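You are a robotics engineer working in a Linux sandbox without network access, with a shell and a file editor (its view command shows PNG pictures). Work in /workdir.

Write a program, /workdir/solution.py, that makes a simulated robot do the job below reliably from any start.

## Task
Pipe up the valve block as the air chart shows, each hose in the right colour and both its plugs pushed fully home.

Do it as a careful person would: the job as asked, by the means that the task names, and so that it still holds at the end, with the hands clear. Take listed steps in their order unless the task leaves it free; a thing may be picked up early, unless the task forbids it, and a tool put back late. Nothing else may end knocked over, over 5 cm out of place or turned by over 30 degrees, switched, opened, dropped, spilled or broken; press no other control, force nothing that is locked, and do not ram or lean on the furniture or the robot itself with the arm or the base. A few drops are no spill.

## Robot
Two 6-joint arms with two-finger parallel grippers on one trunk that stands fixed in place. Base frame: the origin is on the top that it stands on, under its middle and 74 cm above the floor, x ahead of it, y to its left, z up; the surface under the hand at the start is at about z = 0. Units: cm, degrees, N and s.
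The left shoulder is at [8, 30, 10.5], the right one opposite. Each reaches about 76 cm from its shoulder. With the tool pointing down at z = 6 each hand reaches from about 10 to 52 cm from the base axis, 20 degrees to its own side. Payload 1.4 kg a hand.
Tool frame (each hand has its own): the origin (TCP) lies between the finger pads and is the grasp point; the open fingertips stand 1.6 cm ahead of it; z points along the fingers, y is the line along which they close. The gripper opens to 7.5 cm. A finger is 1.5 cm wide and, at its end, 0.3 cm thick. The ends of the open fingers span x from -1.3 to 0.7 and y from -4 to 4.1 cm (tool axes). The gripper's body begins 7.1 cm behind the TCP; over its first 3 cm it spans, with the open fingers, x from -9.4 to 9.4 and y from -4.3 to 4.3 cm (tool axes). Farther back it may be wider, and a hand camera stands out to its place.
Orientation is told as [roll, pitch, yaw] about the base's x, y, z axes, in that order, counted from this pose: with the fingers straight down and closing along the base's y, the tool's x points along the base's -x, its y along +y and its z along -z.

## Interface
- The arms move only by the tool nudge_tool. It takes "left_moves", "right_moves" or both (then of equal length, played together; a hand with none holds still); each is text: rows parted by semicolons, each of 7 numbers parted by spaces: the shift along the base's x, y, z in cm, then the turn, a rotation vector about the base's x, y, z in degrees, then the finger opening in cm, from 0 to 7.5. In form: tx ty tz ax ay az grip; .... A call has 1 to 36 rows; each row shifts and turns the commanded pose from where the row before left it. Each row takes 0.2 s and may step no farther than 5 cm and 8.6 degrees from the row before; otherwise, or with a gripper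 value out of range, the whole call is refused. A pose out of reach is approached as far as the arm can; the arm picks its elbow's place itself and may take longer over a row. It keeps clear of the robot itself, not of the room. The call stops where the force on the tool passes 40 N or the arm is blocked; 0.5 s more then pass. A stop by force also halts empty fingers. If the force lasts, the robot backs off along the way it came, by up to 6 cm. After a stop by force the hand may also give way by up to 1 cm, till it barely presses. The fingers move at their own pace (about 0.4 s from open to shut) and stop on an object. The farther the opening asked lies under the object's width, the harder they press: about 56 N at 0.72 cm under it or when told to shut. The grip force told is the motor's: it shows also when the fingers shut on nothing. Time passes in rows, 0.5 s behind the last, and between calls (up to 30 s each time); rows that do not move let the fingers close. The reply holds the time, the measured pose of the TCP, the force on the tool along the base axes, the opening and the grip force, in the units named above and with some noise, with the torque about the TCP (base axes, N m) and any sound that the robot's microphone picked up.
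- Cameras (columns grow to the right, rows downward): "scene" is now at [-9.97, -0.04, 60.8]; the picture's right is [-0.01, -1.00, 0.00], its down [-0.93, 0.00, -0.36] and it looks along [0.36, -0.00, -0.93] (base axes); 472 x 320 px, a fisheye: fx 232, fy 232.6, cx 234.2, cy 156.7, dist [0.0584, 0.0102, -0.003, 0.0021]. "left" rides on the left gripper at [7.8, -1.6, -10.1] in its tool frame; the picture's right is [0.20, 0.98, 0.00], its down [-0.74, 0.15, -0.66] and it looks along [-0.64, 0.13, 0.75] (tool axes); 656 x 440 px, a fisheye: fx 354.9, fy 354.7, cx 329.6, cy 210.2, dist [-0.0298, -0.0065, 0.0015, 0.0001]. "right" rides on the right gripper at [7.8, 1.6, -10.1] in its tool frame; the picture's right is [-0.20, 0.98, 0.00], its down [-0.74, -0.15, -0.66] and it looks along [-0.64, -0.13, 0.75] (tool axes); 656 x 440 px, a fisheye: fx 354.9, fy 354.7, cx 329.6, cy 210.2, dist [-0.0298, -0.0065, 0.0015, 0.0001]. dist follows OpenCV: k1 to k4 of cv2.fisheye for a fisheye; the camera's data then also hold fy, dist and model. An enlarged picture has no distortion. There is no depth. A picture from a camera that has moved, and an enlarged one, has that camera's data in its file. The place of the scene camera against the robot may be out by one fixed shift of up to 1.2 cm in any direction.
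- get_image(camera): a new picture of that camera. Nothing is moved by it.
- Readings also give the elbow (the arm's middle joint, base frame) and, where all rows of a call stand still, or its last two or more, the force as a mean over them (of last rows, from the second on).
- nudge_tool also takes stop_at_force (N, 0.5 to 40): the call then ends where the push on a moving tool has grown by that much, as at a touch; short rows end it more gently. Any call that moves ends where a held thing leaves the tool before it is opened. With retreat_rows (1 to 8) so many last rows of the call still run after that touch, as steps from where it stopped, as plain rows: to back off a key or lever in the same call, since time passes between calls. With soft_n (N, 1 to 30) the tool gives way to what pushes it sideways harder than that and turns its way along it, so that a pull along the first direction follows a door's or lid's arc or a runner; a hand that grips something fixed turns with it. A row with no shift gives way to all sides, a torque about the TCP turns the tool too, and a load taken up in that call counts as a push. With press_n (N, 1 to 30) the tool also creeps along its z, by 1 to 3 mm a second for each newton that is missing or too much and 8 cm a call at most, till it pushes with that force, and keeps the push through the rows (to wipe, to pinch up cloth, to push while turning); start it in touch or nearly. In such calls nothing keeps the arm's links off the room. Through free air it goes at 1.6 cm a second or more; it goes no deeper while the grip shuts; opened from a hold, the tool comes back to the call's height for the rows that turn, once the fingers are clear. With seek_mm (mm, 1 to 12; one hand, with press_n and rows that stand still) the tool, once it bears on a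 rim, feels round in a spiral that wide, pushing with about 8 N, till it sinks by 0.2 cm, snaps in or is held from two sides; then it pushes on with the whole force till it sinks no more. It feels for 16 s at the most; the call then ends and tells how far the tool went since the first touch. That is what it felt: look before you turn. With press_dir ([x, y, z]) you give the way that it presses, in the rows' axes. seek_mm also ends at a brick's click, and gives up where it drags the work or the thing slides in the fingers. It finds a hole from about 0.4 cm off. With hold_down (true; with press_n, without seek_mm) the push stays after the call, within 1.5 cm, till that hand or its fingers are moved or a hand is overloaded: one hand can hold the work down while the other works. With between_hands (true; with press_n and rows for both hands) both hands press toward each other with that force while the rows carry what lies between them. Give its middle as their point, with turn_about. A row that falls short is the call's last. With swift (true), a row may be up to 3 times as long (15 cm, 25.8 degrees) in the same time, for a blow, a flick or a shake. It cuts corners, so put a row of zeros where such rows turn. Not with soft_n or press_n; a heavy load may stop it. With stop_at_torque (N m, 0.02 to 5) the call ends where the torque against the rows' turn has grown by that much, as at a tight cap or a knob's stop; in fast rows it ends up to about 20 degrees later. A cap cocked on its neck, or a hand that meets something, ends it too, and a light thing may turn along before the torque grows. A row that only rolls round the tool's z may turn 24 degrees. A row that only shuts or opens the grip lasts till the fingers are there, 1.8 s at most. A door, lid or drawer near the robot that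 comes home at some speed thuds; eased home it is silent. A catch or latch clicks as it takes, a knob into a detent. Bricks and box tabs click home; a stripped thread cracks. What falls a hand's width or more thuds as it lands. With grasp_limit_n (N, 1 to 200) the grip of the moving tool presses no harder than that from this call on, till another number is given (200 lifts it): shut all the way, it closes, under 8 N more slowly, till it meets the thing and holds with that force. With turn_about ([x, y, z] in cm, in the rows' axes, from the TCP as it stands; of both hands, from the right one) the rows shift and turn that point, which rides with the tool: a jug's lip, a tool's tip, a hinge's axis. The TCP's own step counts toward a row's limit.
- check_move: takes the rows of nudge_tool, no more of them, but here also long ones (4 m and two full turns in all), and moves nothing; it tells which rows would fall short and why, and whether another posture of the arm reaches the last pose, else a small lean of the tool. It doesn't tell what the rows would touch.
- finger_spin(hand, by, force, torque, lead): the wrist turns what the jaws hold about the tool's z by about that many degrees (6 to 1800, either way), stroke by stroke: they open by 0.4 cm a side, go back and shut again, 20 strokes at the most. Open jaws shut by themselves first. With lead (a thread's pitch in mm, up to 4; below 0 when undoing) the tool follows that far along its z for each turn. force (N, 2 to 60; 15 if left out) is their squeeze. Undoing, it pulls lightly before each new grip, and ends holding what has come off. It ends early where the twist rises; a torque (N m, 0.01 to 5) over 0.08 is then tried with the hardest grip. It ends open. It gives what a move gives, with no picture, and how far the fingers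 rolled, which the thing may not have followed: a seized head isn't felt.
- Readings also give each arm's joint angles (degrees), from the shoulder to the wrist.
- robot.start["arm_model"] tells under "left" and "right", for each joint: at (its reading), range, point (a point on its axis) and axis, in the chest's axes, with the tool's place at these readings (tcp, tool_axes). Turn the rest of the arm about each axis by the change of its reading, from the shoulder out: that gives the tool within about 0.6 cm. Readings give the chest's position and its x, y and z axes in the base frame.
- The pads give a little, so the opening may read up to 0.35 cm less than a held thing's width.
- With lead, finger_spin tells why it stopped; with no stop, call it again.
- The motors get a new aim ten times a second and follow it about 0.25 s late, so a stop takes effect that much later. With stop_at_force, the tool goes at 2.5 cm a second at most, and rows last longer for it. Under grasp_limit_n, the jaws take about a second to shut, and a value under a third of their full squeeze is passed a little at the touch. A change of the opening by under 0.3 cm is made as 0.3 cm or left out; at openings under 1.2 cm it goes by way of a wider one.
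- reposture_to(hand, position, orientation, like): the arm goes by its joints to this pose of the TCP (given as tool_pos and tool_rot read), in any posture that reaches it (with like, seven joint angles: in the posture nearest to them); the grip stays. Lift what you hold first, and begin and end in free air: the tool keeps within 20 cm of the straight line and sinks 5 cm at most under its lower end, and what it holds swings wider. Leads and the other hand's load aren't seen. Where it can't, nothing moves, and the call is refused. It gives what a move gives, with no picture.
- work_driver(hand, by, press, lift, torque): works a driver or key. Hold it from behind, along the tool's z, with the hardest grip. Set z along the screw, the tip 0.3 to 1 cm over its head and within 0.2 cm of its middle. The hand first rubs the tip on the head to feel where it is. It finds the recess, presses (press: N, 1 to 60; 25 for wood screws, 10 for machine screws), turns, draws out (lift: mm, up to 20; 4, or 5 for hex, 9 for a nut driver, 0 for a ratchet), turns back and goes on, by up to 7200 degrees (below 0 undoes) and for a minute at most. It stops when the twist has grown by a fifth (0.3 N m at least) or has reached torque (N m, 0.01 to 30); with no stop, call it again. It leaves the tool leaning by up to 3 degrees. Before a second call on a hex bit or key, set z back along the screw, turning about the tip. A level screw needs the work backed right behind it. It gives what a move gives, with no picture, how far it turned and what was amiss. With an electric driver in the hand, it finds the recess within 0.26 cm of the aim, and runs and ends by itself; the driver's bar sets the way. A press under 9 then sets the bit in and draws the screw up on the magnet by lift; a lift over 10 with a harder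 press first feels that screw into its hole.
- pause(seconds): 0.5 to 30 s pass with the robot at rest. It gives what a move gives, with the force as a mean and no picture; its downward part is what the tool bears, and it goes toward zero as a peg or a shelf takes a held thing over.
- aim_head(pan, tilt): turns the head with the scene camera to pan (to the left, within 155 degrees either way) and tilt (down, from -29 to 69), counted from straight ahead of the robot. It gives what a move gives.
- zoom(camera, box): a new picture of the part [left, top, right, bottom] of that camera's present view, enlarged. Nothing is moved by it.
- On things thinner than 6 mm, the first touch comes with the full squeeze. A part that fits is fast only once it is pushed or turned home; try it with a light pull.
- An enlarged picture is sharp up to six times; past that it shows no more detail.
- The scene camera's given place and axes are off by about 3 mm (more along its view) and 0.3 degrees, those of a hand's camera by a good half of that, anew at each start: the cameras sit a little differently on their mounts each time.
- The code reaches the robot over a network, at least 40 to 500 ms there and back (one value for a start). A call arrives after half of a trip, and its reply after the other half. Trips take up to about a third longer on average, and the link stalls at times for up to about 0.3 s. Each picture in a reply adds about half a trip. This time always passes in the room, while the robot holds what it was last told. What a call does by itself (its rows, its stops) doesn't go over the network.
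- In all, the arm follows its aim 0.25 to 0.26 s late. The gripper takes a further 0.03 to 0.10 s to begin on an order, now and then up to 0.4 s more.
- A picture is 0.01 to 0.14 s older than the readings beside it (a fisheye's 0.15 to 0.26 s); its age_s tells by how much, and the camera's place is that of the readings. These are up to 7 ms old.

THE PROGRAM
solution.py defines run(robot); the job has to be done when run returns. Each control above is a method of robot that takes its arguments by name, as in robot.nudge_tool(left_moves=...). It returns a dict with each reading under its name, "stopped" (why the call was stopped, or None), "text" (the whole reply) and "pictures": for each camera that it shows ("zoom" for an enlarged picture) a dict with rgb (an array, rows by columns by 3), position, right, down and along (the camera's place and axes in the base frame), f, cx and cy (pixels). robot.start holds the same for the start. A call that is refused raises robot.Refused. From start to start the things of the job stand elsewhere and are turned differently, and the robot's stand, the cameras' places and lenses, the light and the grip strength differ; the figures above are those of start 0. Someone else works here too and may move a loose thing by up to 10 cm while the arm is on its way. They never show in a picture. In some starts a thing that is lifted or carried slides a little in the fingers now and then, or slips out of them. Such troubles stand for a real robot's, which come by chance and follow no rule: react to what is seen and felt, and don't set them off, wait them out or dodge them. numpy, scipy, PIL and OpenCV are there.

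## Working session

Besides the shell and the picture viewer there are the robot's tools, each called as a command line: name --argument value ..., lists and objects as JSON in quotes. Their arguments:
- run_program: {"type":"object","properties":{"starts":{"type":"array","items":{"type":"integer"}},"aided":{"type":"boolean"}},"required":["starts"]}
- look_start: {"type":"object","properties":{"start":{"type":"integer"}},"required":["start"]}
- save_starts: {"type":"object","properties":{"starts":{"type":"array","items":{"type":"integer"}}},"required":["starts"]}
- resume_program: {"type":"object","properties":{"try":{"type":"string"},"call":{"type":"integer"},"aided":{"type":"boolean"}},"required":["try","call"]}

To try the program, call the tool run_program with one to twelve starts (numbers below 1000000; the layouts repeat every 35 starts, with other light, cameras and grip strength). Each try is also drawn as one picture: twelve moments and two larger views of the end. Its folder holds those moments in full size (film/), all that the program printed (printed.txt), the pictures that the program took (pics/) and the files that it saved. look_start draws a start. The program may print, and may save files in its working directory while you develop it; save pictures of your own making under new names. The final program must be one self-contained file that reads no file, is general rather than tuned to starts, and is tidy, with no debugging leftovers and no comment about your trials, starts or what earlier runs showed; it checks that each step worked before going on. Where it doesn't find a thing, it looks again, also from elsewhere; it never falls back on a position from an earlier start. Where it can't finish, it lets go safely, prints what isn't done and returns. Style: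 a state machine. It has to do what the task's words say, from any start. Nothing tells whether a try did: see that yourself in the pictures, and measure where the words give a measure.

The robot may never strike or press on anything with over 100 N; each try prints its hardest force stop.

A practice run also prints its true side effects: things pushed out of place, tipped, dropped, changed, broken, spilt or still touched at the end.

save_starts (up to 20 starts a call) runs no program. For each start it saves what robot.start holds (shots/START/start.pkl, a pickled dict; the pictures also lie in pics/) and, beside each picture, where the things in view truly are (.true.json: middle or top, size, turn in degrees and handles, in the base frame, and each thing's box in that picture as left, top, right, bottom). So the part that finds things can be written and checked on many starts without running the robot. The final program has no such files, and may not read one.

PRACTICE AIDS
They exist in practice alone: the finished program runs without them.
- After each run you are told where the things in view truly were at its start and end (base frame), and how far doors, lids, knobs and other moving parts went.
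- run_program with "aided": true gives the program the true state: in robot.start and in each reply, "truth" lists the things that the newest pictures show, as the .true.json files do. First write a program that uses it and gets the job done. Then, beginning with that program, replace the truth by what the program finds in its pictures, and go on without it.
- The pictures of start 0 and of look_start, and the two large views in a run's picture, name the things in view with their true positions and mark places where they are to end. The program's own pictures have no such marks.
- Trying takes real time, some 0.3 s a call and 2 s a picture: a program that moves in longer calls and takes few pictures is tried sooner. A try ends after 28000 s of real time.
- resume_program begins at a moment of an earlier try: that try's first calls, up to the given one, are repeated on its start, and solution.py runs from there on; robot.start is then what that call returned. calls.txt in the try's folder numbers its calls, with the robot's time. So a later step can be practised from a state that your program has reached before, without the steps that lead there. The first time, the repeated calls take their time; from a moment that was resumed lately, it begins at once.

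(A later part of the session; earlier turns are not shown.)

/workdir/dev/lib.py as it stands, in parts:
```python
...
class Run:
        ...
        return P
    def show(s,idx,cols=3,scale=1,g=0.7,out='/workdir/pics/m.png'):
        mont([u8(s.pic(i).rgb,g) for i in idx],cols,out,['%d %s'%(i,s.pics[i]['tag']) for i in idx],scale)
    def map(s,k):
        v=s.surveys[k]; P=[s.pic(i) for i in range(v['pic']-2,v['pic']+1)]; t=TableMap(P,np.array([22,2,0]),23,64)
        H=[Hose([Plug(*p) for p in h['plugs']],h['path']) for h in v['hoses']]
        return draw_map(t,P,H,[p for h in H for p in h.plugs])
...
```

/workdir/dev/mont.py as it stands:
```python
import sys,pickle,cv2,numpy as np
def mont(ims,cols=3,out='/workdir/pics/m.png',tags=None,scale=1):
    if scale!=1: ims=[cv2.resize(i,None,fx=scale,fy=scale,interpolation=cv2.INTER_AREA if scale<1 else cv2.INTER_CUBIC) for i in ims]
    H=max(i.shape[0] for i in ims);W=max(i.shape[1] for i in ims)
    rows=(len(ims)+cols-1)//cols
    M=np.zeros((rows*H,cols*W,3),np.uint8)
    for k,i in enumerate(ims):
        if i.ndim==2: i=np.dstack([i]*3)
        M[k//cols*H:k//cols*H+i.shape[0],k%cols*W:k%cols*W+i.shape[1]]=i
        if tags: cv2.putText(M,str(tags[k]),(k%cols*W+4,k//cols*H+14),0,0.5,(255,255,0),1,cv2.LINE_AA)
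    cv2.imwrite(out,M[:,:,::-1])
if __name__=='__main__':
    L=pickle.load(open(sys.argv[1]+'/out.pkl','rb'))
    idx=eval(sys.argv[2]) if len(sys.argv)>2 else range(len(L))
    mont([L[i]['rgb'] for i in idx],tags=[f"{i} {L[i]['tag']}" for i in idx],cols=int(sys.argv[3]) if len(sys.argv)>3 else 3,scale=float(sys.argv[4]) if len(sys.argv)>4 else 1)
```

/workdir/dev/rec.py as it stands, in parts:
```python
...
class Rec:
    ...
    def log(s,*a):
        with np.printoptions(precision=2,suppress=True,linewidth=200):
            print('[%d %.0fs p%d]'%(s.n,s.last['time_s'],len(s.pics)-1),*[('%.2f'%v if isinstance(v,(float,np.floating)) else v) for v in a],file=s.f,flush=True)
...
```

run_program --starts '[47,18,46,38,52,81,82,48,76,35,49,51]' --aided true

```text
start 47: the program ran to its end; ended at 963 s after 596 calls; force stops 0; side effects: none; picture: runs/018_start47/film.png
truly, at the start (base frame, cm): blue air hose middle [34.8, 24.3, 0.3]; blue hose plug middle [36.3, 43.3, 0.7], turned 175.0 degrees; blue hose plug middle [33.5, 5.3, 0.7], turned -4.0 degrees; blue air hose middle [25.3, 27.1, 0.3]; blue hose plug middle [24.1, 46.1, 0.7], turned -178.0 degrees; blue hose plug middle [26.6, 8.1, 0.7], turned 4.0 degrees; orange air hose middle [32.3, -22.5, 0.3]; orange hose plug middle [30.5, -3.6, 0.7], turned -176.0 degrees; orange hose plug middle [34.2, -41.5, 0.7], turned 6.0 degrees; orange air hose middle [23.3, -25.7, 0.3]; orange hose plug middle [26.5, -6.9, 0.7], turned 169.0 degrees; orange hose plug middle [20.1, -44.5, 0.7], turned -9.0 degrees; white air hose middle [17.7, -3.3, 0.3]; white hose plug middle [15.2, 21.2, 0.7], turned 7.0 degrees; white hose plug middle [20.3, -27.7, 0.7], turned 6.0 degrees; blue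 stock tote middle [32.0, 60.0, 3.8], turned -90.0 degrees
truly, at the end (base frame, cm): blue air hose middle [28.1, 14.4, 3.0]; blue hose plug middle [36.8, 25.0, 4.5], turned 77.0 degrees; blue hose plug middle [36.8, 4.0, 4.5], turned 90.0 degrees; blue air hose middle [26.8, 13.3, 3.1]; blue hose plug middle [36.8, 18.0, 4.5], turned -89.0 degrees; blue hose plug middle [36.9, 8.0, 4.5], turned -90.0 degrees; orange air hose middle [27.8, -13.6, 2.8]; orange hose plug middle [36.8, -4.0, 4.5], turned 90.0 degrees; orange hose plug middle [36.8, -23.0, 4.5], turned 90.0 degrees; orange air hose middle [26.9, -13.3, 2.9]; orange hose plug middle [36.8, -8.0, 4.5], turned -90.0 degrees; orange hose plug middle [36.8, -18.0, 4.5], turned -97.0 degrees; white air hose middle [27.3, -16.5, 2.5]; white hose plug middle [36.8, 0.0, 4.5], turned -77.0 degrees; white hose plug middle [36.8, -33.5, 4.5], turned -91.0 degrees
All hoses are fitted.

start 18: the program ran to its end; ended at 2437 s after 1165 calls; force stops 0; side effects: none; picture: runs/018_start18/film.png
truly, at the start (base frame, cm): blue air hose middle [31.2, 25.2, 0.3]; blue hose plug middle [32.4, 44.2, 0.7], turned 175.0 degrees; blue hose plug middle [30.1, 6.1, 0.7], turned -3.0 degrees; blue air hose middle [16.9, 12.8, 0.3]; blue hose plug middle [17.6, 31.9, 0.7], turned 177.0 degrees; blue hose plug middle [16.3, -6.2, 0.7], turned -1.0 degrees; orange air hose middle [31.9, -27.2, 0.3]; orange hose plug middle [30.3, -8.2, 0.7], turned -176.0 degrees; orange hose plug middle [33.6, -46.1, 0.7], turned 6.0 degrees; orange air hose middle [13.3, -15.0, 0.3]; orange hose plug middle [12.9, 4.0, 0.7], turned -180.0 degrees; white air hose middle [17.6, -1.9, 0.3]; white hose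 plug middle [18.7, 22.6, 0.7], turned -2.0 degrees; white hose plug middle [16.5, -26.4, 0.7], turned -2.0 degrees; blue stock tote middle [32.0, 60.0, 3.8], turned -90.0 degrees; blue stock tote middle [62.0, 60.0, 3.8], turned -90.0 degrees
truly, at the end (base frame, cm): blue air hose middle [28.2, 14.2, 2.6]; blue hose plug middle [36.8, 4.0, 4.5], turned 97.0 degrees; blue air hose middle [30.1, 7.6, 5.0]; blue hose plug middle [36.8, 17.9, 4.5], turned 93.0 degrees; blue hose plug middle [36.8, 8.0, 4.5], turned 93.0 degrees; orange air hose middle [27.9, -13.3, 2.3]; orange hose plug middle [36.8, -4.0, 4.5], turned 89.0 degrees; orange hose plug middle [36.8, -23.0, 4.5], turned 97.0 degrees; orange air hose middle [27.7, -14.4, 2.5]; orange hose plug middle [36.8, -8.0, 4.5], turned -75.0 degrees; orange hose plug middle [36.8, -18.0, 4.5], turned 91.0 degrees; white air hose middle [29.9, -15.2, 3.9]; white hose plug middle [36.8, 0.0, 4.5], turned 89.0 degrees; white hose plug middle [36.8, -33.5, 4.5], turned -91.0 degrees
All hoses are fitted.

start 46: the program ran to its end; ended at 3431 s after 1460 calls; force stops 0; side effects: none; picture: runs/018_start46/film.png
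truly, at the start (base frame, cm): blue air hose middle [30.9, 27.6, 0.3]; blue hose plug middle [32.9, 46.6, 0.7], turned 173.0 degrees; blue hose plug middle [28.9, 8.7, 0.7], turned -5.0 degrees; blue air hose middle [14.1, 16.8, 0.3]; blue hose plug middle [11.2, -2.0, 0.7], turned -11.0 degrees; orange air hose middle [31.7, -18.9, 0.3]; orange hose plug middle [31.2, 0.1, 0.7], turned -180.0 degrees; orange hose plug middle [32.2, -37.9, 0.7], turned 2.0 degrees; orange air hose middle [16.2, -12.7, 0.5]; orange hose plug middle [22.1, 5.2, 0.7], turned 156.0 degrees; white air hose middle [18.1, -11.5, 0.3]; white hose plug middle [16.2, 12.9, 0.7], turned 5.0 degrees; white hose plug middle [20.1, -36.0, 0.7], turned 5.0 degrees; blue stock tote middle [32.0, 60.0, 3.8], turned -90.0 degrees; blue stock tote middle [62.0, 60.0, 3.8], turned -90.0 degrees; blue stock tote middle [32.0, -60.0, 3.8], turned -90.0 degrees
truly, at the end (base frame, cm): blue air hose middle [26.9, 13.0, 2.9]; blue air hose middle [22.7, 13.6, 1.6]; blue hose plug middle [14.4, 30.1, 0.6], turned 17.0 degrees; orange air hose middle [27.8, -13.5, 2.8]; orange hose plug middle [36.8, -23.0, 4.5], turned 92.0 degrees; orange air hose middle [22.0, -8.1, 2.1]; orange hose plug middle [8.1, -18.4, 0.6], turned -50.0 degrees; white air hose middle [27.5, -16.8, 2.1]; white hose plug middle [36.8, -33.5, 4.5], turned -91.0 degrees
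Stopping, as too many moves have failed. Not done: blue hose, orange hose.

start 38: the program ran to its end; ended at 1199 s after 588 calls; force stops 0; side effects: none; picture: runs/018_start38/film.png
truly, at the start (base frame, cm): blue air hose middle [21.4, 12.1, 0.7]; blue hose plug middle [23.1, 30.3, 0.6], turned 7.0 degrees; blue hose plug middle [11.3, -3.0, 0.7], turned 133.0 degrees; blue air hose middle [31.4, 26.6, 0.3]; blue hose plug middle [29.7, 45.6, 0.7], turned -176.0 degrees; blue hose plug middle [33.1, 7.6, 0.7], turned 6.0 degrees; orange air hose middle [33.7, -27.9, 0.3]; orange hose plug middle [32.0, -8.9, 0.7], turned -176.0 degrees; orange hose plug middle [35.5, -46.8, 0.7], turned 6.0 degrees; orange air hose middle [14.4, -13.1, 0.4]; orange hose plug middle [11.0, 5.5, 0.7], turned 18.0 degrees; white air hose middle [17.8, 9.9, 0.3]; white hose plug middle [19.2, 34.2, 0.7], turned -10.0 degrees; white hose plug middle [16.6, -14.6, 0.7], turned -9.0 degrees; blue stock tote middle [32.0, 60.0, 3.8], turned -90.0 degrees; blue stock tote middle [62.0, 60.0, 3.8], turned -90.0 degrees
truly, at the end (base frame, cm): blue air hose middle [26.9, 13.1, 3.1]; blue hose plug middle [36.8, 18.0, 4.5], turned 90.0 degrees; blue hose plug middle [36.9, 8.0, 4.5], turned 90.0 degrees; blue air hose middle [28.4, 14.5, 2.3]; blue hose plug middle [36.8, 25.0, 4.5], turned 89.0 degrees; blue hose plug middle [36.8, 4.0, 4.5], turned 91.0 degrees; orange air hose middle [27.7, -13.4, 3.1]; orange hose plug middle [36.8, -4.0, 4.5], turned 89.0 degrees; orange hose plug middle [36.8, -23.0, 4.5], turned -154.0 degrees; orange air hose middle [27.2, -11.8, 3.4]; orange hose plug middle [36.8, -8.0, 4.5], turned -89.0 degrees;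 orange hose plug middle [36.8, -18.0, 4.5], turned -90.0 degrees; white air hose middle [27.6, -16.7, 2.2]; white hose plug middle [36.8, 0.0, 4.5], turned 89.0 degrees; white hose plug middle [36.8, -33.5, 4.5], turned 92.0 degrees
All hoses are fitted.

start 52: the program ran to its end; ended at 1070 s after 560 calls; force stops 0; side effects: none; picture: runs/018_start52/film.png
truly, at the start (base frame, cm): blue air hose middle [31.9, 24.1, 0.3]; blue hose plug middle [29.7, 43.1, 0.7], turned -175.0 degrees; blue hose plug middle [34.2, 5.2, 0.7], turned 7.0 degrees; blue air hose middle [24.8, 22.1, 0.3]; blue hose plug middle [26.2, 41.1, 0.7], turned 175.0 degrees; blue hose plug middle [23.4, 3.1, 0.7], turned -4.0 degrees; orange air hose middle [19.2, -13.3, 0.6]; orange hose plug middle [13.6, 4.8, 0.6], turned 18.0 degrees; orange hose plug middle [22.1, -32.0, 0.6], turned -177.0 degrees; orange air hose middle [28.1, -23.8, 0.3]; orange hose plug middle [32.5, -5.2, 0.7], turned 165.0 degrees; orange hose plug middle [23.8, -42.3, 0.7], turned -13.0 degrees; white air hose middle [17.6, -10.8, 0.3]; white hose plug middle [22.1, 13.3, 0.7], turned 176.0 degrees; blue stock tote middle [32.0, 60.0, 3.8], turned -90.0 degrees; blue stock tote middle [62.0, 60.0, 3.8], turned -90.0 degrees
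truly, at the end (base frame, cm): blue air hose middle [28.1, 14.5, 3.0]; blue air hose middle [26.8, 13.2, 3.0]; orange air hose middle [27.7, -13.4, 3.0]; orange hose plug middle [36.8, -4.0, 4.5], turned -90.0 degrees; orange hose plug middle [36.8, -23.0, 4.5], turned -90.0 degrees; orange air hose middle [27.0, -13.0, 2.5]; orange hose plug middle [36.8, -18.0, 4.5], turned 95.0 degrees; white air hose middle [27.2, -16.7, 3.6]; white hose plug middle [36.8, -33.5, 4.5], turned 90.0 degrees
All hoses are fitted.

start 81: the program ran to its end; ended at 1623 s after 857 calls; force stops 0; side effects: none; picture: runs/018_start81/film.png
truly, at the start (base frame, cm): blue air hose middle [30.9, 27.6, 0.3]; blue hose plug middle [32.9, 46.6, 0.7], turned 173.0 degrees; blue hose plug middle [28.9, 8.7, 0.7], turned -5.0 degrees; blue air hose middle [14.1, 16.8, 0.3]; blue hose plug middle [11.2, -2.0, 0.7], turned -11.0 degrees; orange air hose middle [31.7, -18.9, 0.3]; orange hose plug middle [31.2, 0.1, 0.7], turned -180.0 degrees; orange hose plug middle [32.2, -37.9, 0.7], turned 2.0 degrees; orange air hose middle [16.2, -12.7, 0.5]; orange hose plug middle [22.1, 5.2, 0.7], turned 156.0 degrees; white air hose middle [18.1, -11.5, 0.3]; white hose plug middle [16.2, 12.9, 0.7], turned 5.0 degrees; white hose plug middle [20.1, -36.0, 0.7], turned 5.0 degrees; blue stock tote middle [32.0, 60.0, 3.8], turned -90.0 degrees; blue stock tote middle [62.0, 60.0, 3.8], turned -90.0 degrees; blue stock tote middle [32.0, -60.0, 3.8], turned -90.0 degrees
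truly, at the end (base frame, cm): blue air hose middle [26.7, 13.0, 3.9]; blue hose plug middle [36.8, 18.0, 4.5], turned -90.0 degrees; blue hose plug middle [36.8, 8.0, 4.5], turned -92.0 degrees; blue air hose middle [28.1, 14.8, 3.3]; blue hose plug middle [36.8, 25.0, 4.5], turned -89.0 degrees; blue hose plug middle [36.8, 4.0, 4.5], turned 92.0 degrees; orange air hose middle [27.7, -13.5, 3.3]; orange hose plug middle [36.8, -23.0, 4.5], turned 90.0 degrees; orange air hose middle [27.3, -11.7, 3.7]; orange hose plug middle [36.8, -18.0, 4.5], turned 91.0 degrees; white air hose middle [28.2, -18.3, 2.5]; white hose plug middle [36.8, 0.0, 4.5], turned 87.0 degrees; white hose plug middle [36.8, -33.5, 4.5], turned -90.0 degrees
All hoses are fitted.

start 82: the program ran to its end; ended at 1048 s after 563 calls; force stops 0; side effects: none; picture: runs/018_start82/film.png
truly, at the start (base frame, cm): blue air hose middle [34.8, 24.3, 0.3]; blue hose plug middle [36.3, 43.3, 0.7], turned 175.0 degrees; blue hose plug middle [33.5, 5.3, 0.7], turned -4.0 degrees; blue air hose middle [25.3, 27.1, 0.3]; blue hose plug middle [24.1, 46.1, 0.7], turned -178.0 degrees; blue hose plug middle [26.6, 8.1, 0.7], turned 4.0 degrees; orange air hose middle [32.3, -22.5, 0.3]; orange hose plug middle [30.5, -3.6, 0.7], turned -176.0 degrees; orange hose plug middle [34.2, -41.5, 0.7], turned 6.0 degrees; orange air hose middle [23.3, -25.7, 0.3]; orange hose plug middle [26.5, -6.9, 0.7], turned 169.0 degrees; orange hose plug middle [20.1, -44.5, 0.7], turned -9.0 degrees; white air hose middle [17.7, -3.3, 0.3]; white hose plug middle [15.2, 21.2, 0.7], turned 7.0 degrees; white hose plug middle [20.3, -27.7, 0.7], turned 6.0 degrees; blue stock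 tote middle [32.0, 60.0, 3.8], turned -90.0 degrees
truly, at the end (base frame, cm): blue air hose middle [28.1, 14.4, 3.0]; blue hose plug middle [36.8, 25.0, 4.5], turned 86.0 degrees; blue hose plug middle [36.8, 4.0, 4.5], turned 90.0 degrees; blue air hose middle [26.8, 13.3, 3.0]; blue hose plug middle [36.8, 18.0, 4.5], turned -88.0 degrees; blue hose plug middle [36.8, 8.0, 4.5], turned -91.0 degrees; orange air hose middle [27.8, -13.4, 2.6]; orange hose plug middle [36.8, -4.0, 4.5], turned 88.0 degrees; orange hose plug middle [36.8, -23.0, 4.5], turned -91.0 degrees; orange air hose middle [26.9, -13.0, 2.6]; orange hose plug middle [36.8, -8.0, 4.5], turned -89.0 degrees; orange hose plug middle [36.8, -18.0, 4.5], turned -122.0 degrees; white air hose middle [27.2, -16.8, 3.1]; white hose plug middle [36.8, 0.0, 4.5], turned 67.0 degrees; white hose plug middle [36.9, -33.5, 4.5], turned -90.0 degrees
All hoses are fitted.

start 48: the program ran to its end; ended at 1137 s after 637 calls; force stops 0; side effects: none; picture: runs/018_start48/film.png
truly, at the start (base frame, cm): blue air hose middle [19.0, 12.0, 0.3]; blue hose plug middle [19.9, 31.0, 0.7], turned 176.0 degrees; blue hose plug middle [18.2, -7.1, 0.7], turned -2.0 degrees; blue air hose middle [15.3, 17.1, 0.3]; blue hose plug middle [14.9, -1.9, 0.7], turned -1.0 degrees; orange air hose middle [33.4, -15.7, 0.3]; orange hose plug middle [34.0, 3.4, 0.7], turned 177.0 degrees; orange hose plug middle [32.9, -34.7, 0.7], turned -1.0 degrees; orange air hose middle [13.2, -14.1, 0.3]; orange hose plug middle [13.6, 5.0, 0.7], turned 178.0 degrees; white air hose middle [22.5, -1.6, 0.3]; white hose plug middle [23.1, 23.0, 0.7], turned -1.0 degrees; white hose plug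 middle [22.0, -26.1, 0.7], turned -1.0 degrees; blue stock tote middle [32.0, 60.0, 3.8], turned -90.0 degrees; blue stock tote middle [62.0, 60.0, 3.8], turned -90.0 degrees; blue stock tote middle [32.0, -60.0, 3.8], turned -90.0 degrees
truly, at the end (base frame, cm): blue air hose middle [28.0, 14.4, 3.2]; blue air hose middle [27.3, 11.6, 3.3]; orange air hose middle [26.9, -13.0, 2.6]; orange hose plug middle [36.8, -18.0, 4.5], turned 91.0 degrees; orange air hose middle [27.7, -13.1, 3.2]; orange hose plug middle [36.8, -4.0, 4.5], turned -89.0 degrees; orange hose plug middle [36.8, -23.0, 4.5], turned -90.0 degrees; white air hose middle [27.5, -16.7, 2.1]; white hose plug middle [36.8, -33.5, 4.5], turned -91.0 degrees
All hoses are fitted.

start 76: the program ran to its end; ended at 1148 s after 677 calls; force stops 0; side effects: none; picture: runs/018_start76/film.png
truly, at the start (base frame, cm): blue air hose middle [33.0, 21.5, 0.3]; blue hose plug middle [34.3, 40.5, 0.7], turned 1.0 degrees; blue hose plug middle [31.2, 2.6, 0.7], turned 156.0 degrees; blue air hose middle [31.4, 28.5, 0.6]; blue hose plug middle [28.7, 47.4, 0.6], turned -175.0 degrees; blue hose plug middle [35.7, 10.0, 0.7], turned 10.0 degrees; orange air hose middle [21.7, -11.9, 0.3]; orange hose plug middle [22.0, 7.1, 0.7], turned 178.0 degrees; orange hose plug middle [21.4, -30.9, 0.7], turned 0.0 degrees; orange air hose middle [30.1, -24.9, 0.3]; orange hose plug middle [32.7, -6.0, 0.7], turned 171.0 degrees; orange hose plug middle [27.7, -43.8, 0.7], turned -7.0 degrees; white air hose middle [18.1, -6.2, 0.3]; white hose plug middle [19.7, 18.2, 0.7], turned -3.0 degrees; white hose plug middle [16.7, -30.8, 0.7], turned -3.0 degrees; blue stock tote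 middle [32.0, 60.0, 3.8], turned -90.0 degrees
truly, at the end (base frame, cm): blue air hose middle [28.2, 14.2, 3.4]; blue hose plug middle [36.8, 25.0, 4.5], turned -87.0 degrees; blue hose plug middle [36.8, 4.0, 4.5], turned 92.0 degrees; blue air hose middle [27.2, 13.7, 2.9]; blue hose plug middle [36.8, 18.0, 4.5], turned 90.0 degrees; blue hose plug middle [36.8, 8.0, 4.5], turned 90.0 degrees; orange air hose middle [27.6, -13.5, 3.3]; orange hose plug middle [36.8, -4.0, 4.5], turned -89.0 degrees; orange hose plug middle [36.8, -23.0, 4.5], turned -90.0 degrees; orange air hose middle [26.9, -12.9, 2.5]; orange hose plug middle [36.8, -8.0, 4.5], turned -89.0 degrees; orange hose plug middle [36.8, -18.0, 4.5], turned -94.0 degrees; white air hose middle [27.2, -16.6, 3.0]; white hose plug middle [36.8, 0.0, 4.5], turned 90.0 degrees; white hose plug middle [36.8, -33.5, 4.5], turned -91.0 degrees
All hoses are fitted.

start 35: the program ran to its end; ended at 1199 s after 637 calls; force stops 0; side effects: none; picture: runs/018_start35/film.png
truly, at the start (base frame, cm): blue air hose middle [31.1, 28.4, 0.3]; blue hose plug middle [31.7, 47.4, 0.7], turned 177.0 degrees; blue hose plug middle [30.4, 9.3, 0.7], turned -2.0 degrees; blue air hose middle [17.5, 23.7, 0.3]; blue hose plug middle [23.6, 41.8, 0.7], turned 160.0 degrees; blue hose plug middle [11.3, 5.7, 0.7], turned -18.0 degrees; orange air hose middle [27.7, -7.7, 0.4]; orange hose plug middle [24.5, 11.0, 1.1], turned -179.0 degrees; orange hose plug middle [32.1, -26.3, 0.6], turned 13.0 degrees; orange air hose middle [19.4, -8.3, 0.4]; orange hose plug middle [15.9, 10.4, 0.6], turned -173.0 degrees; orange hose plug middle [24.5, -26.7, 0.6], turned 15.0 degrees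; white air hose middle [23.0, 4.7, 0.5]; white hose plug middle [27.7, 28.8, 0.7], turned 169.0 degrees; white hose plug middle [15.2, -18.3, 0.7], turned -61.0 degrees; blue stock tote middle [32.0, -55.0, 3.8], turned -90.0 degrees
truly, at the end (base frame, cm): blue air hose middle [26.8, 18.0, 3.0]; blue hose plug middle [36.8, 13.0, 4.5], turned 92.0 degrees; blue air hose middle [28.1, 19.4, 3.0]; blue hose plug middle [36.8, 9.0, 4.5], turned -161.0 degrees; orange air hose middle [27.0, -7.2, 2.9]; orange hose plug middle [36.8, -3.0, 4.5], turned 89.0 degrees; orange hose plug middle [36.8, -13.0, 4.5], turned 91.0 degrees; orange air hose middle [27.8, -8.4, 2.8]; orange hose plug middle [36.8, 1.0, 4.5], turned 89.0 degrees; orange hose plug middle [36.8, -18.0, 4.5], turned 91.0 degrees; white air hose middle [27.8, -11.7, 3.7]; white hose plug middle [36.8, 5.0, 4.5], turned 90.0 degrees; white hose plug middle [36.8, -28.5, 4.5], turned 90.0 degrees
All hoses are fitted.

start 49: the program ran to its end; ended at 1317 s after 782 calls; force stops 0; side effects: none; picture: runs/018_start49/film.png
truly, at the start (base frame, cm): blue air hose middle [19.2, 22.2, 1.1]; blue hose plug middle [23.3, 40.8, 0.6], turned 168.0 degrees; blue hose plug middle [15.2, 3.6, 0.7], turned -12.0 degrees; blue air hose middle [20.2, 29.0, 0.5]; blue hose plug middle [14.2, 47.1, 0.6], turned -161.0 degrees; blue hose plug middle [27.4, 11.4, 0.7], turned 18.0 degrees; orange air hose middle [21.9, -7.6, 0.4]; orange hose plug middle [16.2, 10.5, 0.6], turned 22.0 degrees; orange hose plug middle [24.6, -26.4, 0.6], turned -176.0 degrees; orange air hose middle [29.0, -16.2, 0.3]; orange hose plug middle [28.5, 2.9, 0.7], turned 172.0 degrees; orange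 hose plug middle [29.4, -35.2, 0.7], turned 1.0 degrees; white air hose middle [24.3, 14.3, 0.4]; white hose plug middle [27.4, 38.6, 0.7], turned -7.0 degrees; white hose plug middle [21.2, -10.1, 0.7], turned -131.0 degrees; blue stock tote middle [32.0, -50.0, 3.8], turned -90.0 degrees
truly, at the end (base frame, cm): blue air hose middle [26.9, 22.5, 3.4]; blue hose plug middle [36.8, 28.0, 4.5], turned 90.0 degrees; blue hose plug middle [36.8, 18.0, 4.5], turned 90.0 degrees; blue air hose middle [28.1, 24.5, 3.2]; blue hose plug middle [36.8, 35.0, 4.5], turned 90.0 degrees; blue hose plug middle [36.8, 14.0, 4.5], turned 91.0 degrees; orange air hose middle [27.8, -3.8, 2.4]; orange hose plug middle [36.8, 6.0, 4.5], turned -89.0 degrees; orange hose plug middle [36.8, -13.0, 4.5], turned -90.0 degrees; orange air hose middle [26.8, -2.8, 3.0]; orange hose plug middle [36.8, 2.0, 4.5], turned -1.0 degrees; orange hose plug middle [36.8, -8.0, 4.5], turned -90.0 degrees; white air hose middle [31.1, -1.1, 1.6]; white hose plug middle [36.8, 10.0, 4.5], turned -91.0 degrees; white hose plug middle [20.4, -3.5, 0.8], turned 56.0 degrees
Stopping, as too many moves have failed. Not done: white hose.

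start 51: the program ran to its end; ended at 2605 s after 1145 calls; force stops 0; side effects: none; picture: runs/018_start51/film.png
truly, at the start (base frame, cm): blue air hose middle [33.7, 23.3, 0.3]; blue hose plug middle [33.1, 42.3, 0.7], turned -179.0 degrees; blue hose plug middle [34.4, 4.3, 0.7], turned 3.0 degrees; blue air hose middle [21.3, 25.3, 0.3]; blue hose plug middle [26.0, 6.8, 0.7], turned 15.0 degrees; orange air hose middle [31.8, -23.1, 0.3]; orange hose plug middle [31.5, -4.0, 0.7], turned 180.0 degrees; orange hose plug middle [32.1, -42.1, 0.7], turned 1.0 degrees; orange air hose middle [16.9, -17.4, 0.3]; orange hose plug middle [15.4, 1.6, 0.7], turned -177.0 degrees; orange hose plug middle [18.4, -36.4, 0.7], turned 5.0 degrees; white air hose middle [19.8, 5.5, 0.3]; white hose plug middle [17.8, 29.9, 0.7], turned 5.0 degrees; white hose plug middle [21.9, -19.0, 0.7], turned 5.0 degrees; blue stock tote middle [32.0, 60.0, 3.8], turned -90.0 degrees; blue stock tote middle [62.0, 60.0, 3.8], turned -90.0 degrees
truly, at the end (base frame, cm): blue air hose middle [28.2, 14.0, 3.0]; blue air hose middle [28.0, 11.1, 3.4]; orange air hose middle [27.8, -13.7, 2.8]; orange hose plug middle [36.8, -4.0, 4.5], turned 90.0 degrees; orange hose plug middle [36.8, -23.0, 4.5], turned 91.0 degrees; orange air hose middle [26.9, -12.9, 2.8]; orange hose plug middle [36.8, -8.0, 4.5], turned -87.0 degrees; orange hose plug middle [36.8, -18.0, 4.5], turned -90.0 degrees; white air hose middle [31.4, -18.5, 4.5]; white hose plug middle [36.8, -33.5, 4.5], turned 92.0 degrees
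All hoses are fitted.
```

```bash
cd /workdir/dev; cat > seq.sh <<'EOF'
for d in ../runs/$1; do echo -n "$(basename $d) "; grep -o "MOVE [a-z]* [0-9.]* [a-z]* [a-z]*\|SNAG\|look_again" $d/log.txt | awk '{ if($1=="SNAG") printf "! "; else if($1=="look_again") printf "."; else printf "%s%s%s ", toupper(substr($2,1,1)), substr($4,1,1), substr($5,1,1)}'; echo; done
EOF
bash seq.sh '018_*'; grep -h -o "SNAG.\{0,60\}" ../runs/018_*/log.txt | sed 's/row [0-9]*/row/' | sort | uniq -c | sort -rn; grep -c BUG ../runs/018_*/log.txt; grep "MOVE\|SNAG" ../runs/018_start49/log.txt | cut -c1-200
```

```text
018_start18 Flb Flb Fro Fro Fro Slo Slo Slo Slo Slo Slo Slo Flb Slo Slo Slo Slo Slo Slo Slo Slo Frw Slb Flb Sro Fro Slw Slw Slw Slw Plb Slw Slw Slw ! Slw ! Slw ! Srw ! Plb Slw ! Slw ! Slw ! Slw ! Slw ! Slw ! Slw ! Slw Frw ! Frw 
018_start35 Fro Fro Flb Flb Fro Slo Fro Flw ! Flb Flb Srw Slw Slw Srw Frw Slw Frw 
018_start38 Flb Flb Fro Fro Fro Sro Sro Fro Flb Flb Srw Flw Srw Srw Frw 
018_start46 Flb Flb Fro Fro Fro Sro Slo Slo Slo Slo Slo Slo Flb Slo Slo Slo Slo Slo Slo Slo Frw Frw Slo Slo Slo Slo Slo Slo Slo Slo Slo Slo Slo Slo Slo Slo Slo Slo Slo Slo Slo Slo Slo Slo Slo Slo Slo Slo Slo Slo Slo Slo Slo Slo Slo Slo Slo Slo Slo Slo 
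018_start47 Fro Fro Fro Slo Slo Fro Frw Frw Flb Flb Flb Slb Flb 
018_start48 Fro Fro Frw Frw Flb Slb Flb Flb Slb Slb Flb Fro Slo Sro Fro 
018_start49 Flb Flb Fro Fro Flb Flb Flw ! Fro Fro Slw Flw .................................................
018_start51 Fro Fro Fro Sro Fro Flb ! Flb Flb Flb Slb Flb Slw Flw Slw Srw ! Srw Srw Srw ! Slw Slw Slw Slw Slw Srw Srw ! Slw Slw Slw Slw Slw ! Plb Slw ! Slw Slw Slw Slw Slw Slw Srw Slw Srw Slw Slw Srw Frw 
018_start52 Fro Sro Fro Fro Fro Flb Flb Flb Slb Flb Slw Frw Slw Frw 
018_start76 Fro Sro Fro Flb Flb Fro Fro Frw Slw Slw Frw Flb ! Slb Flb Srb ! Srb Flb 
018_start81 Flb Flb Fro Fro Fro Sro Slo Slo Slo Slo Slo Slo Flb Slo Slo Slo Slo Slo Slo Slo Frw Frw Sro Srb Flb Sro Sro Fro 
018_start82 Fro Fro Fro Slo Slo Fro Frw Frw Flb Flb Flb Slb Flb 
     13 SNAG the hose is not where it was 
      3 SNAG the plug is not where it was 
      2 SNAG stopped in row (right hand): the force on the tool change
      2 SNAG stopped in row (left hand): the force on the tool changed
      1 SNAG the plug sits badly in the fingers 
      1 SNAG stopped in row (left hand): the force on the tool change
../runs/018_start18/log.txt:0
../runs/018_start35/log.txt:0
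../runs/018_start38/log.txt:0
../runs/018_start46/log.txt:0
../runs/018_start47/log.txt:0
../runs/018_start48/log.txt:0
../runs/018_start49/log.txt:0
../runs/018_start51/log.txt:0
../runs/018_start52/log.txt:0
../runs/018_start76/log.txt:0
../runs/018_start81/log.txt:0
../runs/018_start82/log.txt:0
[14 11s p10] MOVE fit 0.08 left blue [16.06  3.67  0.7 ] -105.00 port 2 (0, 0) grip [16.52  5.39  1.57] [-105.   38.    0.] goal [30.74 18.01  5.37]
[63 109s p31] MOVE fit 0.18 left blue [23.94 44.33  0.7 ] 75.00 port 1 (0, 0) grip [23.48 42.61  1.57] [75. 38.  0.] goal [30.71 28.01  5.37]
[108 194s p52] MOVE fit 0.08 right orange [29.4   2.95  0.7 ] 90.00 port 6 (0, 0) grip [29.4   1.17  1.57] [90. 38.  0.] goal [30.78  2.01  5.37]
[153 281s p71] MOVE fit 5.27 right orange [ 27.07 -28.15   0.7 ] -82.50 port 7 (15, 0) grip [ 26.67 -26.43   1.57] [-67.5  38.    0. ] goal [30.8  -7.99  5.37]
[202 377s p92] MOVE fit 0.25 left blue [14.59 47.31  0.7 ] 112.50 port 0 (0, 0) grip [15.27 45.67  1.57] [112.5  38.    0. ] goal [30.69 35.01  5.37]
[247 462s p112] MOVE fit 0.04 left blue [29.93  8.36  0.7 ] -52.50 port 3 (0, 0) grip [28.85  9.77  1.57] [-52.5  38.    0. ] goal [30.75 14.01  5.37]
[292 547s p131] MOVE fit 0.00 left white [28.27 38.95  0.7 ] 82.50 port 4 (0, 0) grip [28.04 37.18  1.57] [82.5 38.   0. ] goal [30.76 10.01  5.37]
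[300 570s p135] SNAG the plug is not where it was 
[309 584s p141] MOVE fit 0.04 right orange [16.99 10.31  0.7 ] 112.50 port 5 (0, 0) grip [17.67  8.67  1.57] [112.5  38.    0. ] goal [30.77  6.01  5.37]
[356 677s p160] MOVE fit 3.51 right orange [ 24.07 -23.95   0.7 ] -82.50 port 8 (15, -14) grip [ 23.86 -22.15   1.54] [-67.5  38.  -14. ] goal [ 30.81 -12.99   5.37]
[424 793s p189] MOVE shift 4.25 left white [27.53 41.15  0.7 ] 97.50 port None (0.0, 0.0) grip [27.96 36.05  1.18] [91.5  8.   0. ] goal [22.14 36.16  2.08]
[443 842s p196] MOVE fit 1.00 left white [20.46 41.53  0.7 ] 105.00 port 4 (0, 0) grip [20.92 39.81  1.57] [105.  38.   0.] goal [30.76 10.01  5.37]
```

```bash
cd /workdir/dev; grep "MOVE\|SNAG" ../runs/018_start46/log.txt | cut -c1-200
```

```text
[14 10s p10] MOVE fit 0.08 left blue [28.93  8.85  0.7 ] -97.50 port 2 (0, 0) grip [29.16 10.62  1.57] [-97.5  38.    0. ] goal [30.07  8.15  5.37]
[61 90s p30] MOVE fit 0.18 left blue [27.34 37.53  0.7 ] 75.00 port 1 (0, 0) grip [26.88 35.81  1.57] [75. 38.  0.] goal [30.08 18.15  5.37]
[138 204s p63] MOVE fit 0.97 right orange [31.4   0.35  0.7 ] 90.00 port 5 (0, -14) grip [31.19 -1.43  1.54] [ 90.  38. -14.] goal [30.06 -3.85  5.37]
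[207 307s p92] MOVE fit 0.23 right orange [ 29.07 -31.48   0.7 ] -60.00 port 8 (0, 0) grip [ 28.19 -29.94   1.57] [-60.  38.  -0.] goal [ 30.05 -22.85   5.37]
[251 381s p111] MOVE fit 0.08 right orange [22.27  5.48  0.7 ] 60.00 port 6 (0, 0) grip [21.39  3.94  1.57] [60. 38.  0.] goal [30.06 -7.85  5.37]
[298 463s p131] MOVE shift 10.41 right orange [ 12.19 -32.11   0.7 ] -112.50 port None (0.0, 0.0) grip [ 21.02 -14.32   1.18] [50.96  8.    0.  ] goal [25.46 -5.36  2.08]
[317 511s p138] MOVE shift 4.32 left orange [ 10.92 -23.08   0.7 ] -120.00 port None (0.0, 0.0) grip [ 13.57 -18.49   1.13] [-118.54   25.      0.  ] goal [18.58 -9.84  2.03]
[336 563s p145] MOVE shift 4.41 left orange [ 11.07 -23.84   0.7 ] -127.50 port None (0.0, 0.0) grip [ 14.42 -18.29   1.13] [-118.54   25.      0.  ] goal [19.63 -9.75  2.03]
[355 614s p152] MOVE shift 4.67 left orange [ 11.47 -24.64   0.7 ] -127.50 port None (0.0, 0.0) grip [ 15.45 -18.23   1.13] [-120.04   25.      0.  ] goal [20.75 -9.75  2.03]
[374 666s p159] MOVE shift 4.51 left orange [ 12.12 -24.68   0.7 ] -120.00 port None (0.0, 0.0) grip [ 15.76 -18.21   1.13] [-115.54   25.      0.  ] goal [20.68 -9.51  2.03]
[393 716s p166] MOVE shift 4.67 left orange [ 12.52 -25.28   0.7 ] -120.00 port None (0.0, 0.0) grip [ 16.14 -18.55   1.13] [-114.04   25.      0.  ] goal [20.92 -9.77  2.03]
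[412 766s p173] MOVE shift 4.31 left orange [ 10.87 -23.44   0.7 ] -127.50 port None (0.0, 0.0) grip [ 14.49 -18.13   1.13] [-120.04   25.      0.  ] goal [20.17 -9.9   2.03]
[431 816s p180] MOVE fit 0.04 left blue [11.26 -1.73  0.7 ] -105.00 port 3 (0, 0) grip [11.72 -0.01  1.57] [-105.   38.    0.] goal [30.07  4.15  5.37]
[479 900s p200] MOVE shift 4.30 left orange [ 10.87 -23.44   0.7 ] -127.50 port None (0.0, 0.0) grip [ 14.52 -18.1    1.13] [-120.04   25.      0.  ] goal [20.21 -9.88  2.03]
[498 952s p207] MOVE shift 4.45 left orange [ 11.47 -23.84   0.7 ] -127.50 port None (0.0, 0.0) grip [ 14.91 -18.52   1.13] [-118.54   25.      0.  ] goal [ 20.39 -10.16   2.03]
[517 1003s p214] MOVE shift 4.32 left orange [ 11.07 -23.24   0.7 ] -127.50 port None (0.0, 0.0) grip [ 14.55 -17.98   1.13] [-120.04   25.      0.  ] goal [20.11 -9.67  2.03]
[536 1053s p221] MOVE shift 4.42 left orange [ 11.47 -23.84   0.7 ] -127.50 port None (0.0, 0.0) grip [ 14.93 -18.29   1.13] [-120.04   25.      0.  ] goal [20.26 -9.82  2.03]
[555 1104s p228] MOVE shift 4.42 left orange [ 11.07 -23.64   0.7 ] -127.50 port None (0.0, 0.0) grip [ 14.58 -18.35   1.13] [-120.04   25.      0.  ] goal [ 20.14 -10.04   2.03]
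[574 1156s p235] MOVE shift 4.52 left orange [ 11.47 -24.04   0.7 ] -127.50 port None (0.0, 0.0) grip [ 15.37 -17.68   1.13] [-120.04   25.      0.  ] goal [20.62 -9.17  2.03]
[593 1209s p242] MOVE shift 4.52 left orange [ 12.72 -24.68   0.7 ] -120.00 port None (0.0, 0.0) grip [ 16.07 -18.01   1.13] [-114.04   25.      0.  ] goal [20.58 -9.08  2.03]
[612 1260s p249] MOVE fit 0.00 right white [16.33 13.15  0.7 ] 97.50 port 4 (0, 0) grip [16.56 11.38  1.57] [97.5 38.   0. ] goal [30.06  0.15  5.37]
[694 1379s p285] MOVE fit 0.34 right white [ 19.87 -37.75   0.7 ] -82.50 port 9 (0, 0) grip [ 19.64 -35.98   1.57] [-82.5  38.    0. ] goal [ 30.04 -33.35   5.37]
[738 1451s p305] MOVE shift 4.35 left orange [ 11.07 -23.24   0.7 ] -127.50 port None (0.0, 0.0) grip [ 14.49 -17.92   1.13] [-120.04   25.      0.  ] goal [19.94 -9.54  2.03]
[757 1502s p312] MOVE shift 4.33 left orange [ 11.07 -22.84   0.7 ] -127.50 port None (0.0, 0.0) grip [ 14.47 -17.7    1.13] [-120.04   25.      0.  ] goal [20.03 -9.39  2.03]
[776 1554s p319] MOVE shift 4.51 left orange [ 11.47 -24.24   0.7 ] -127.50 port None (0.0, 0.0) grip [ 15.4  -17.84   1.13] [-120.04   25.      0.  ] goal [20.66 -9.33  2.03]
[795 1606s p326] MOVE shift 4.50 left orange [ 12.92 -24.68   0.7 ] -120.00 port None (0.0, 0.0) grip [ 16.24 -17.88   1.13] [-114.04   25.      0.  ] goal [20.64 -8.9   2.03]
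[814 1658s p333] MOVE shift 4.16 left orange [ 11.27 -22.64   0.7 ] -127.50 port None (0.0, 0.0) grip [ 14.04 -18.35   1.13] [-120.04   25.      0.  ] goal [19.5  -9.98  2.03]
[833 1710s p340] MOVE shift 4.34 left orange [ 11.07 -23.24   0.7 ] -127.50 port None (0.0, 0.0) grip [ 14.54 -17.88   1.13] [-120.04   25.      0.  ] goal [20.   -9.5   2.03]
[852 1762s p347] MOVE shift 4.13 left orange [ 10.87 -22.24   0.7 ] -127.50 port None (0.0, 0.0) grip [ 13.82 -17.97   1.13] [-120.04   25.      0.  ] goal [19.56 -9.78  2.03]
[871 1818s p354] MOVE shift 4.23 left orange [ 10.87 -21.64   0.7 ] -127.50 port None (0.0, 0.0) grip [ 13.68 -17.2    1.13] [-120.04   25.      0.  ] goal [19.08 -8.78  2.03]
[890 1870s p361] MOVE shift 4.29 left orange [ 10.92 -20.08   0.7 ] -120.00 port None (0.0, 0.0) grip [ 13.63 -15.49   1.13] [-117.04   25.      0.  ] goal [18.76 -6.9   2.03]
[909 1921s p368] MOVE shift 4.17 left orange [  7.36 -18.13   0.7 ] -142.50 port None (0.0, 0.0) grip [ 11.51 -14.94   1.13] [-138.04   25.      0.  ] goal [19.47 -8.89  2.03]
[928 1974s p375] MOVE shift 4.10 left orange [ 11.07 -22.24   0.7 ] -127.50 port None (0.0, 0.0) grip [ 13.96 -18.06   1.13] [-120.04   25.      0.  ] goal [19.72 -9.89  2.03]
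[947 2026s p382] MOVE shift 4.07 left orange [ 11.07 -21.64   0.7 ] -127.50 port None (0.0, 0.0) grip [ 14.09 -17.28   1.13] [-120.04   25.      0.  ] goal [19.86 -9.11  2.03]
[966 2077s p389] MOVE shift 4.15 left orange [ 10.87 -21.04   0.7 ] -127.50 port None (0.0, 0.0) grip [ 13.75 -16.75   1.13] [-117.04   25.      0.  ] goal [19.42 -8.51  2.03]
[985 2129s p396] MOVE shift 4.08 left orange [ 11.07 -21.84   0.7 ] -127.50 port None (0.0, 0.0) grip [ 14.04 -17.55   1.13] [-120.04   25.      0.  ] goal [19.8  -9.38  2.03]
[1004 2181s p403] MOVE shift 4.14 left orange [ 11.07 -22.24   0.7 ] -127.50 port None (0.0, 0.0) grip [ 13.92 -17.94   1.13] [-120.04   25.      0.  ] goal [19.5  -9.64  2.03]
[1023 2233s p410] MOVE shift 4.12 left orange [ 11.47 -22.64   0.7 ] -127.50 port None (0.0, 0.0) grip [ 14.31 -18.33   1.13] [-120.04   25.      0.  ] goal [ 19.87 -10.02   2.03]
[1042 2288s p417] MOVE shift 4.14 left orange [ 11.07 -22.64   0.7 ] -127.50 port None (0.0, 0.0) grip [ 14.01 -18.42   1.13] [-120.04   25.      0.  ] goal [ 19.8  -10.27   2.03]
[1061 2344s p424] MOVE shift 4.30 left orange [ 11.07 -23.44   0.7 ] -127.50 port None (0.0, 0.0) grip [ 14.62 -18.17   1.13] [-120.04   25.      0.  ] goal [20.25 -9.9   2.03]
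[1080 2394s p431] MOVE shift 4.20 left orange [ 11.27 -22.84   0.7 ] -127.50 port None (0.0, 0.0) grip [ 14.08 -18.38   1.13] [-120.04   25.      0.  ] goal [19.44 -9.94  2.03]
[1099 2448s p438] MOVE shift 4.15 left orange [ 11.07 -21.84   0.7 ] -127.50 port None (0.0, 0.0) grip [ 13.87 -17.62   1.13] [-120.04   25.      0.  ] goal [19.45 -9.33  2.03]
[1118 2500s p445] MOVE shift 4.23 left orange [ 11.07 -21.04   0.7 ] -127.50 port None (0.0, 0.0) grip [ 13.79 -16.59   1.13] [-120.04   25.      0.  ] goal [19.04 -8.08  2.03]
[1137 2551s p452] MOVE shift 4.22 left orange [ 10.92 -19.68   0.7 ] -120.00 port None (0.0, 0.0) grip [ 13.73 -15.15   1.13] [-117.04   25.      0.  ] goal [19.07 -6.69  2.03]
[1156 2602s p459] MOVE shift 4.25 left orange [  6.52 -17.48   0.7 ] -150.00 port None (0.0, 0.0) grip [ 10.85 -14.39   1.13] [-138.04   25.      0.  ] goal [19.05 -8.67  2.03]
[1175 2654s p466] MOVE shift 4.29 left orange [ 10.92 -19.28   0.7 ] -120.00 port None (0.0, 0.0) grip [ 13.59 -14.85   1.13] [-120.04   25.      0.  ] goal [18.75 -6.29  2.03]
[1194 2704s p473] MOVE shift 4.28 left orange [  6.96 -17.73   0.7 ] -142.50 port None (0.0, 0.0) grip [ 11.07 -14.39   1.13] [-135.04   25.      0.  ] goal [18.88 -8.13  2.03]
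[1213 2756s p480] MOVE shift 4.25 left orange [  8.81 -17.99   0.7 ] -135.00 port None (0.0, 0.0) grip [ 12.36 -13.96   1.13] [-127.54   25.      0.  ] goal [19.02 -6.5   2.03]
[1232 2807s p487] MOVE shift 4.25 left orange [  6.52 -16.88   0.7 ] -150.00 port None (0.0, 0.0) grip [ 10.81 -13.88   1.13] [-138.04   25.      0.  ] goal [19.06 -8.23  2.03]
[1251 2860s p494] MOVE shift 4.20 left orange [  9.21 -17.59   0.7 ] -135.00 port None (0.0, 0.0) grip [ 12.66 -13.6    1.13] [-126.04   25.      0.  ] goal [19.25 -6.09  2.03]
[1270 2910s p501] MOVE shift 4.24 left orange [  6.72 -17.27   0.7 ] -150.00 port None (0.0, 0.0) grip [ 11.01 -14.13   1.13] [-138.04   25.      0.  ] goal [19.13 -8.29  2.03]
[1289 2963s p508] MOVE shift 4.17 left orange [ 10.87 -19.84   0.7 ] -127.50 port None (0.0, 0.0) grip [ 13.8  -15.36   1.13] [-120.04   25.      0.  ] goal [19.33 -7.02  2.03]
[1308 3014s p515] MOVE shift 4.16 left orange [  8.81 -17.79   0.7 ] -135.00 port None (0.0, 0.0) grip [ 12.49 -13.97   1.13] [-129.04   25.      0.  ] goal [19.47 -6.81  2.03]
[1327 3066s p522] MOVE shift 4.24 left orange [  7.16 -17.93   0.7 ] -142.50 port None (0.0, 0.0) grip [ 11.23 -14.69   1.13] [-138.04   25.      0.  ] goal [19.09 -8.5   2.03]
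[1346 3120s p529] MOVE shift 4.18 left orange [ 10.87 -19.24   0.7 ] -127.50 port None (0.0, 0.0) grip [ 13.79 -14.7    1.13] [-115.54   25.      0.  ] goal [19.29 -6.36  2.03]
[1365 3170s p536] MOVE shift 4.22 left orange [  6.32 -16.47   0.7 ] -150.00 port None (0.0, 0.0) grip [ 10.78 -13.59   1.13] [-142.54   25.      0.  ] goal [19.21 -8.21  2.03]
[1384 3223s p543] MOVE shift 4.20 left orange [ 10.47 -18.04   0.7 ] -127.50 port None (0.0, 0.0) grip [ 13.31 -14.1    1.13] [-123.04   25.      0.  ] goal [19.21 -6.03  2.03]
[1403 3274s p550] MOVE shift 4.20 left orange [  6.52 -16.27   0.7 ] -150.00 port None (0.0, 0.0) grip [ 10.86 -13.48   1.13] [-141.04   25.      0.  ] goal [19.3  -8.12  2.03]
[1422 3326s p557] MOVE shift 4.17 left orange [ 10.87 -19.24   0.7 ] -127.50 port None (0.0, 0.0) grip [ 13.78 -14.84   1.13] [-120.04   25.      0.  ] goal [19.34 -6.53  2.03]
[1441 3377s p564] MOVE shift 4.29 left orange [  7.16 -17.53   0.7 ] -142.50 port None (0.0, 0.0) grip [ 11.18 -14.15   1.13] [-138.04   25.      0.  ] goal [18.83 -7.71  2.03]
```

```bash
cd /workdir/dev; grep -n "hose white\|TRUE" ../runs/018_start49/log.txt | tail -8 | cut -c1-250; cat > m2.py <<'EOF'
from lib import *
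ims=[]
for name,k in eval(sys.argv[1]):
    im=Run(name).map(k)[:, 200:1080].copy(); cv2.putText(im,'%s %d'%(name,k),(5,450),0,0.7,(255,255,0),2); ims.append(im)
if len(ims)%2: ims.append(ims[0]*0)
cv2.imwrite('/workdir/pics/m.png',np.vstack([np.hstack(ims[i:i+2]) for i in range(0,len(ims),2)])[...,::-1])
EOF
python m2.py "[('018_start49',10),('018_start49',11),('018_start46',6),('018_start46',7),('018_start46',22),('018_start46',32)]"
```

```text
1292:[764 1291s p398]   hose white [4, (61.9, -5.0, 0, 0.0)] 1
1293:[764 1291s p398]   TRUE b(36.8,35.0,4.5) b(36.8,28.0,4.5) b(36.8,18.0,4.5) b(36.8,14.0,4.5) o(36.8,6.0,4.5) o(36.8,2.0,4.5) o(36.8,-8.0,4.5) o(36.8,-13.0,4.5) w(36.8,10.0,4.5) w(20.4,-3.5,0.8)
1301:[770 1299s p402]   hose white [4, (62.0, -5.0, 0, 0.0)] 1
1302:[770 1299s p402]   TRUE b(36.8,35.0,4.5) b(36.8,28.0,4.5) b(36.8,18.0,4.5) b(36.8,14.0,4.5) o(36.8,6.0,4.5) o(36.8,2.0,4.5) o(36.8,-8.0,4.5) o(36.8,-13.0,4.5) w(36.8,10.0,4.5) w(20.4,-3.5,0.8)
1310:[776 1307s p406]   hose white [4, (62.1, -5.0, 0, 0.0)] 1
1311:[776 1307s p406]   TRUE b(36.8,35.0,4.5) b(36.8,28.0,4.5) b(36.8,18.0,4.5) b(36.8,14.0,4.5) o(36.8,6.0,4.5) o(36.8,2.0,4.5) o(36.8,-8.0,4.5) o(36.8,-13.0,4.5) w(36.8,10.0,4.5) w(20.4,-3.5,0.8)
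1319:[782 1314s p410]   hose white [4, (62.0, -5.1, 0, 0.0)] 1
1320:[782 1314s p410]   TRUE b(36.8,35.0,4.5) b(36.8,28.0,4.5) b(36.8,18.0,4.5) b(36.8,14.0,4.5) o(36.8,6.0,4.5) o(36.8,2.0,4.5) o(36.8,-8.0,4.5) o(36.8,-13.0,4.5) w(36.8,10.0,4.5) w(20.4,-3.5,0.8)
```

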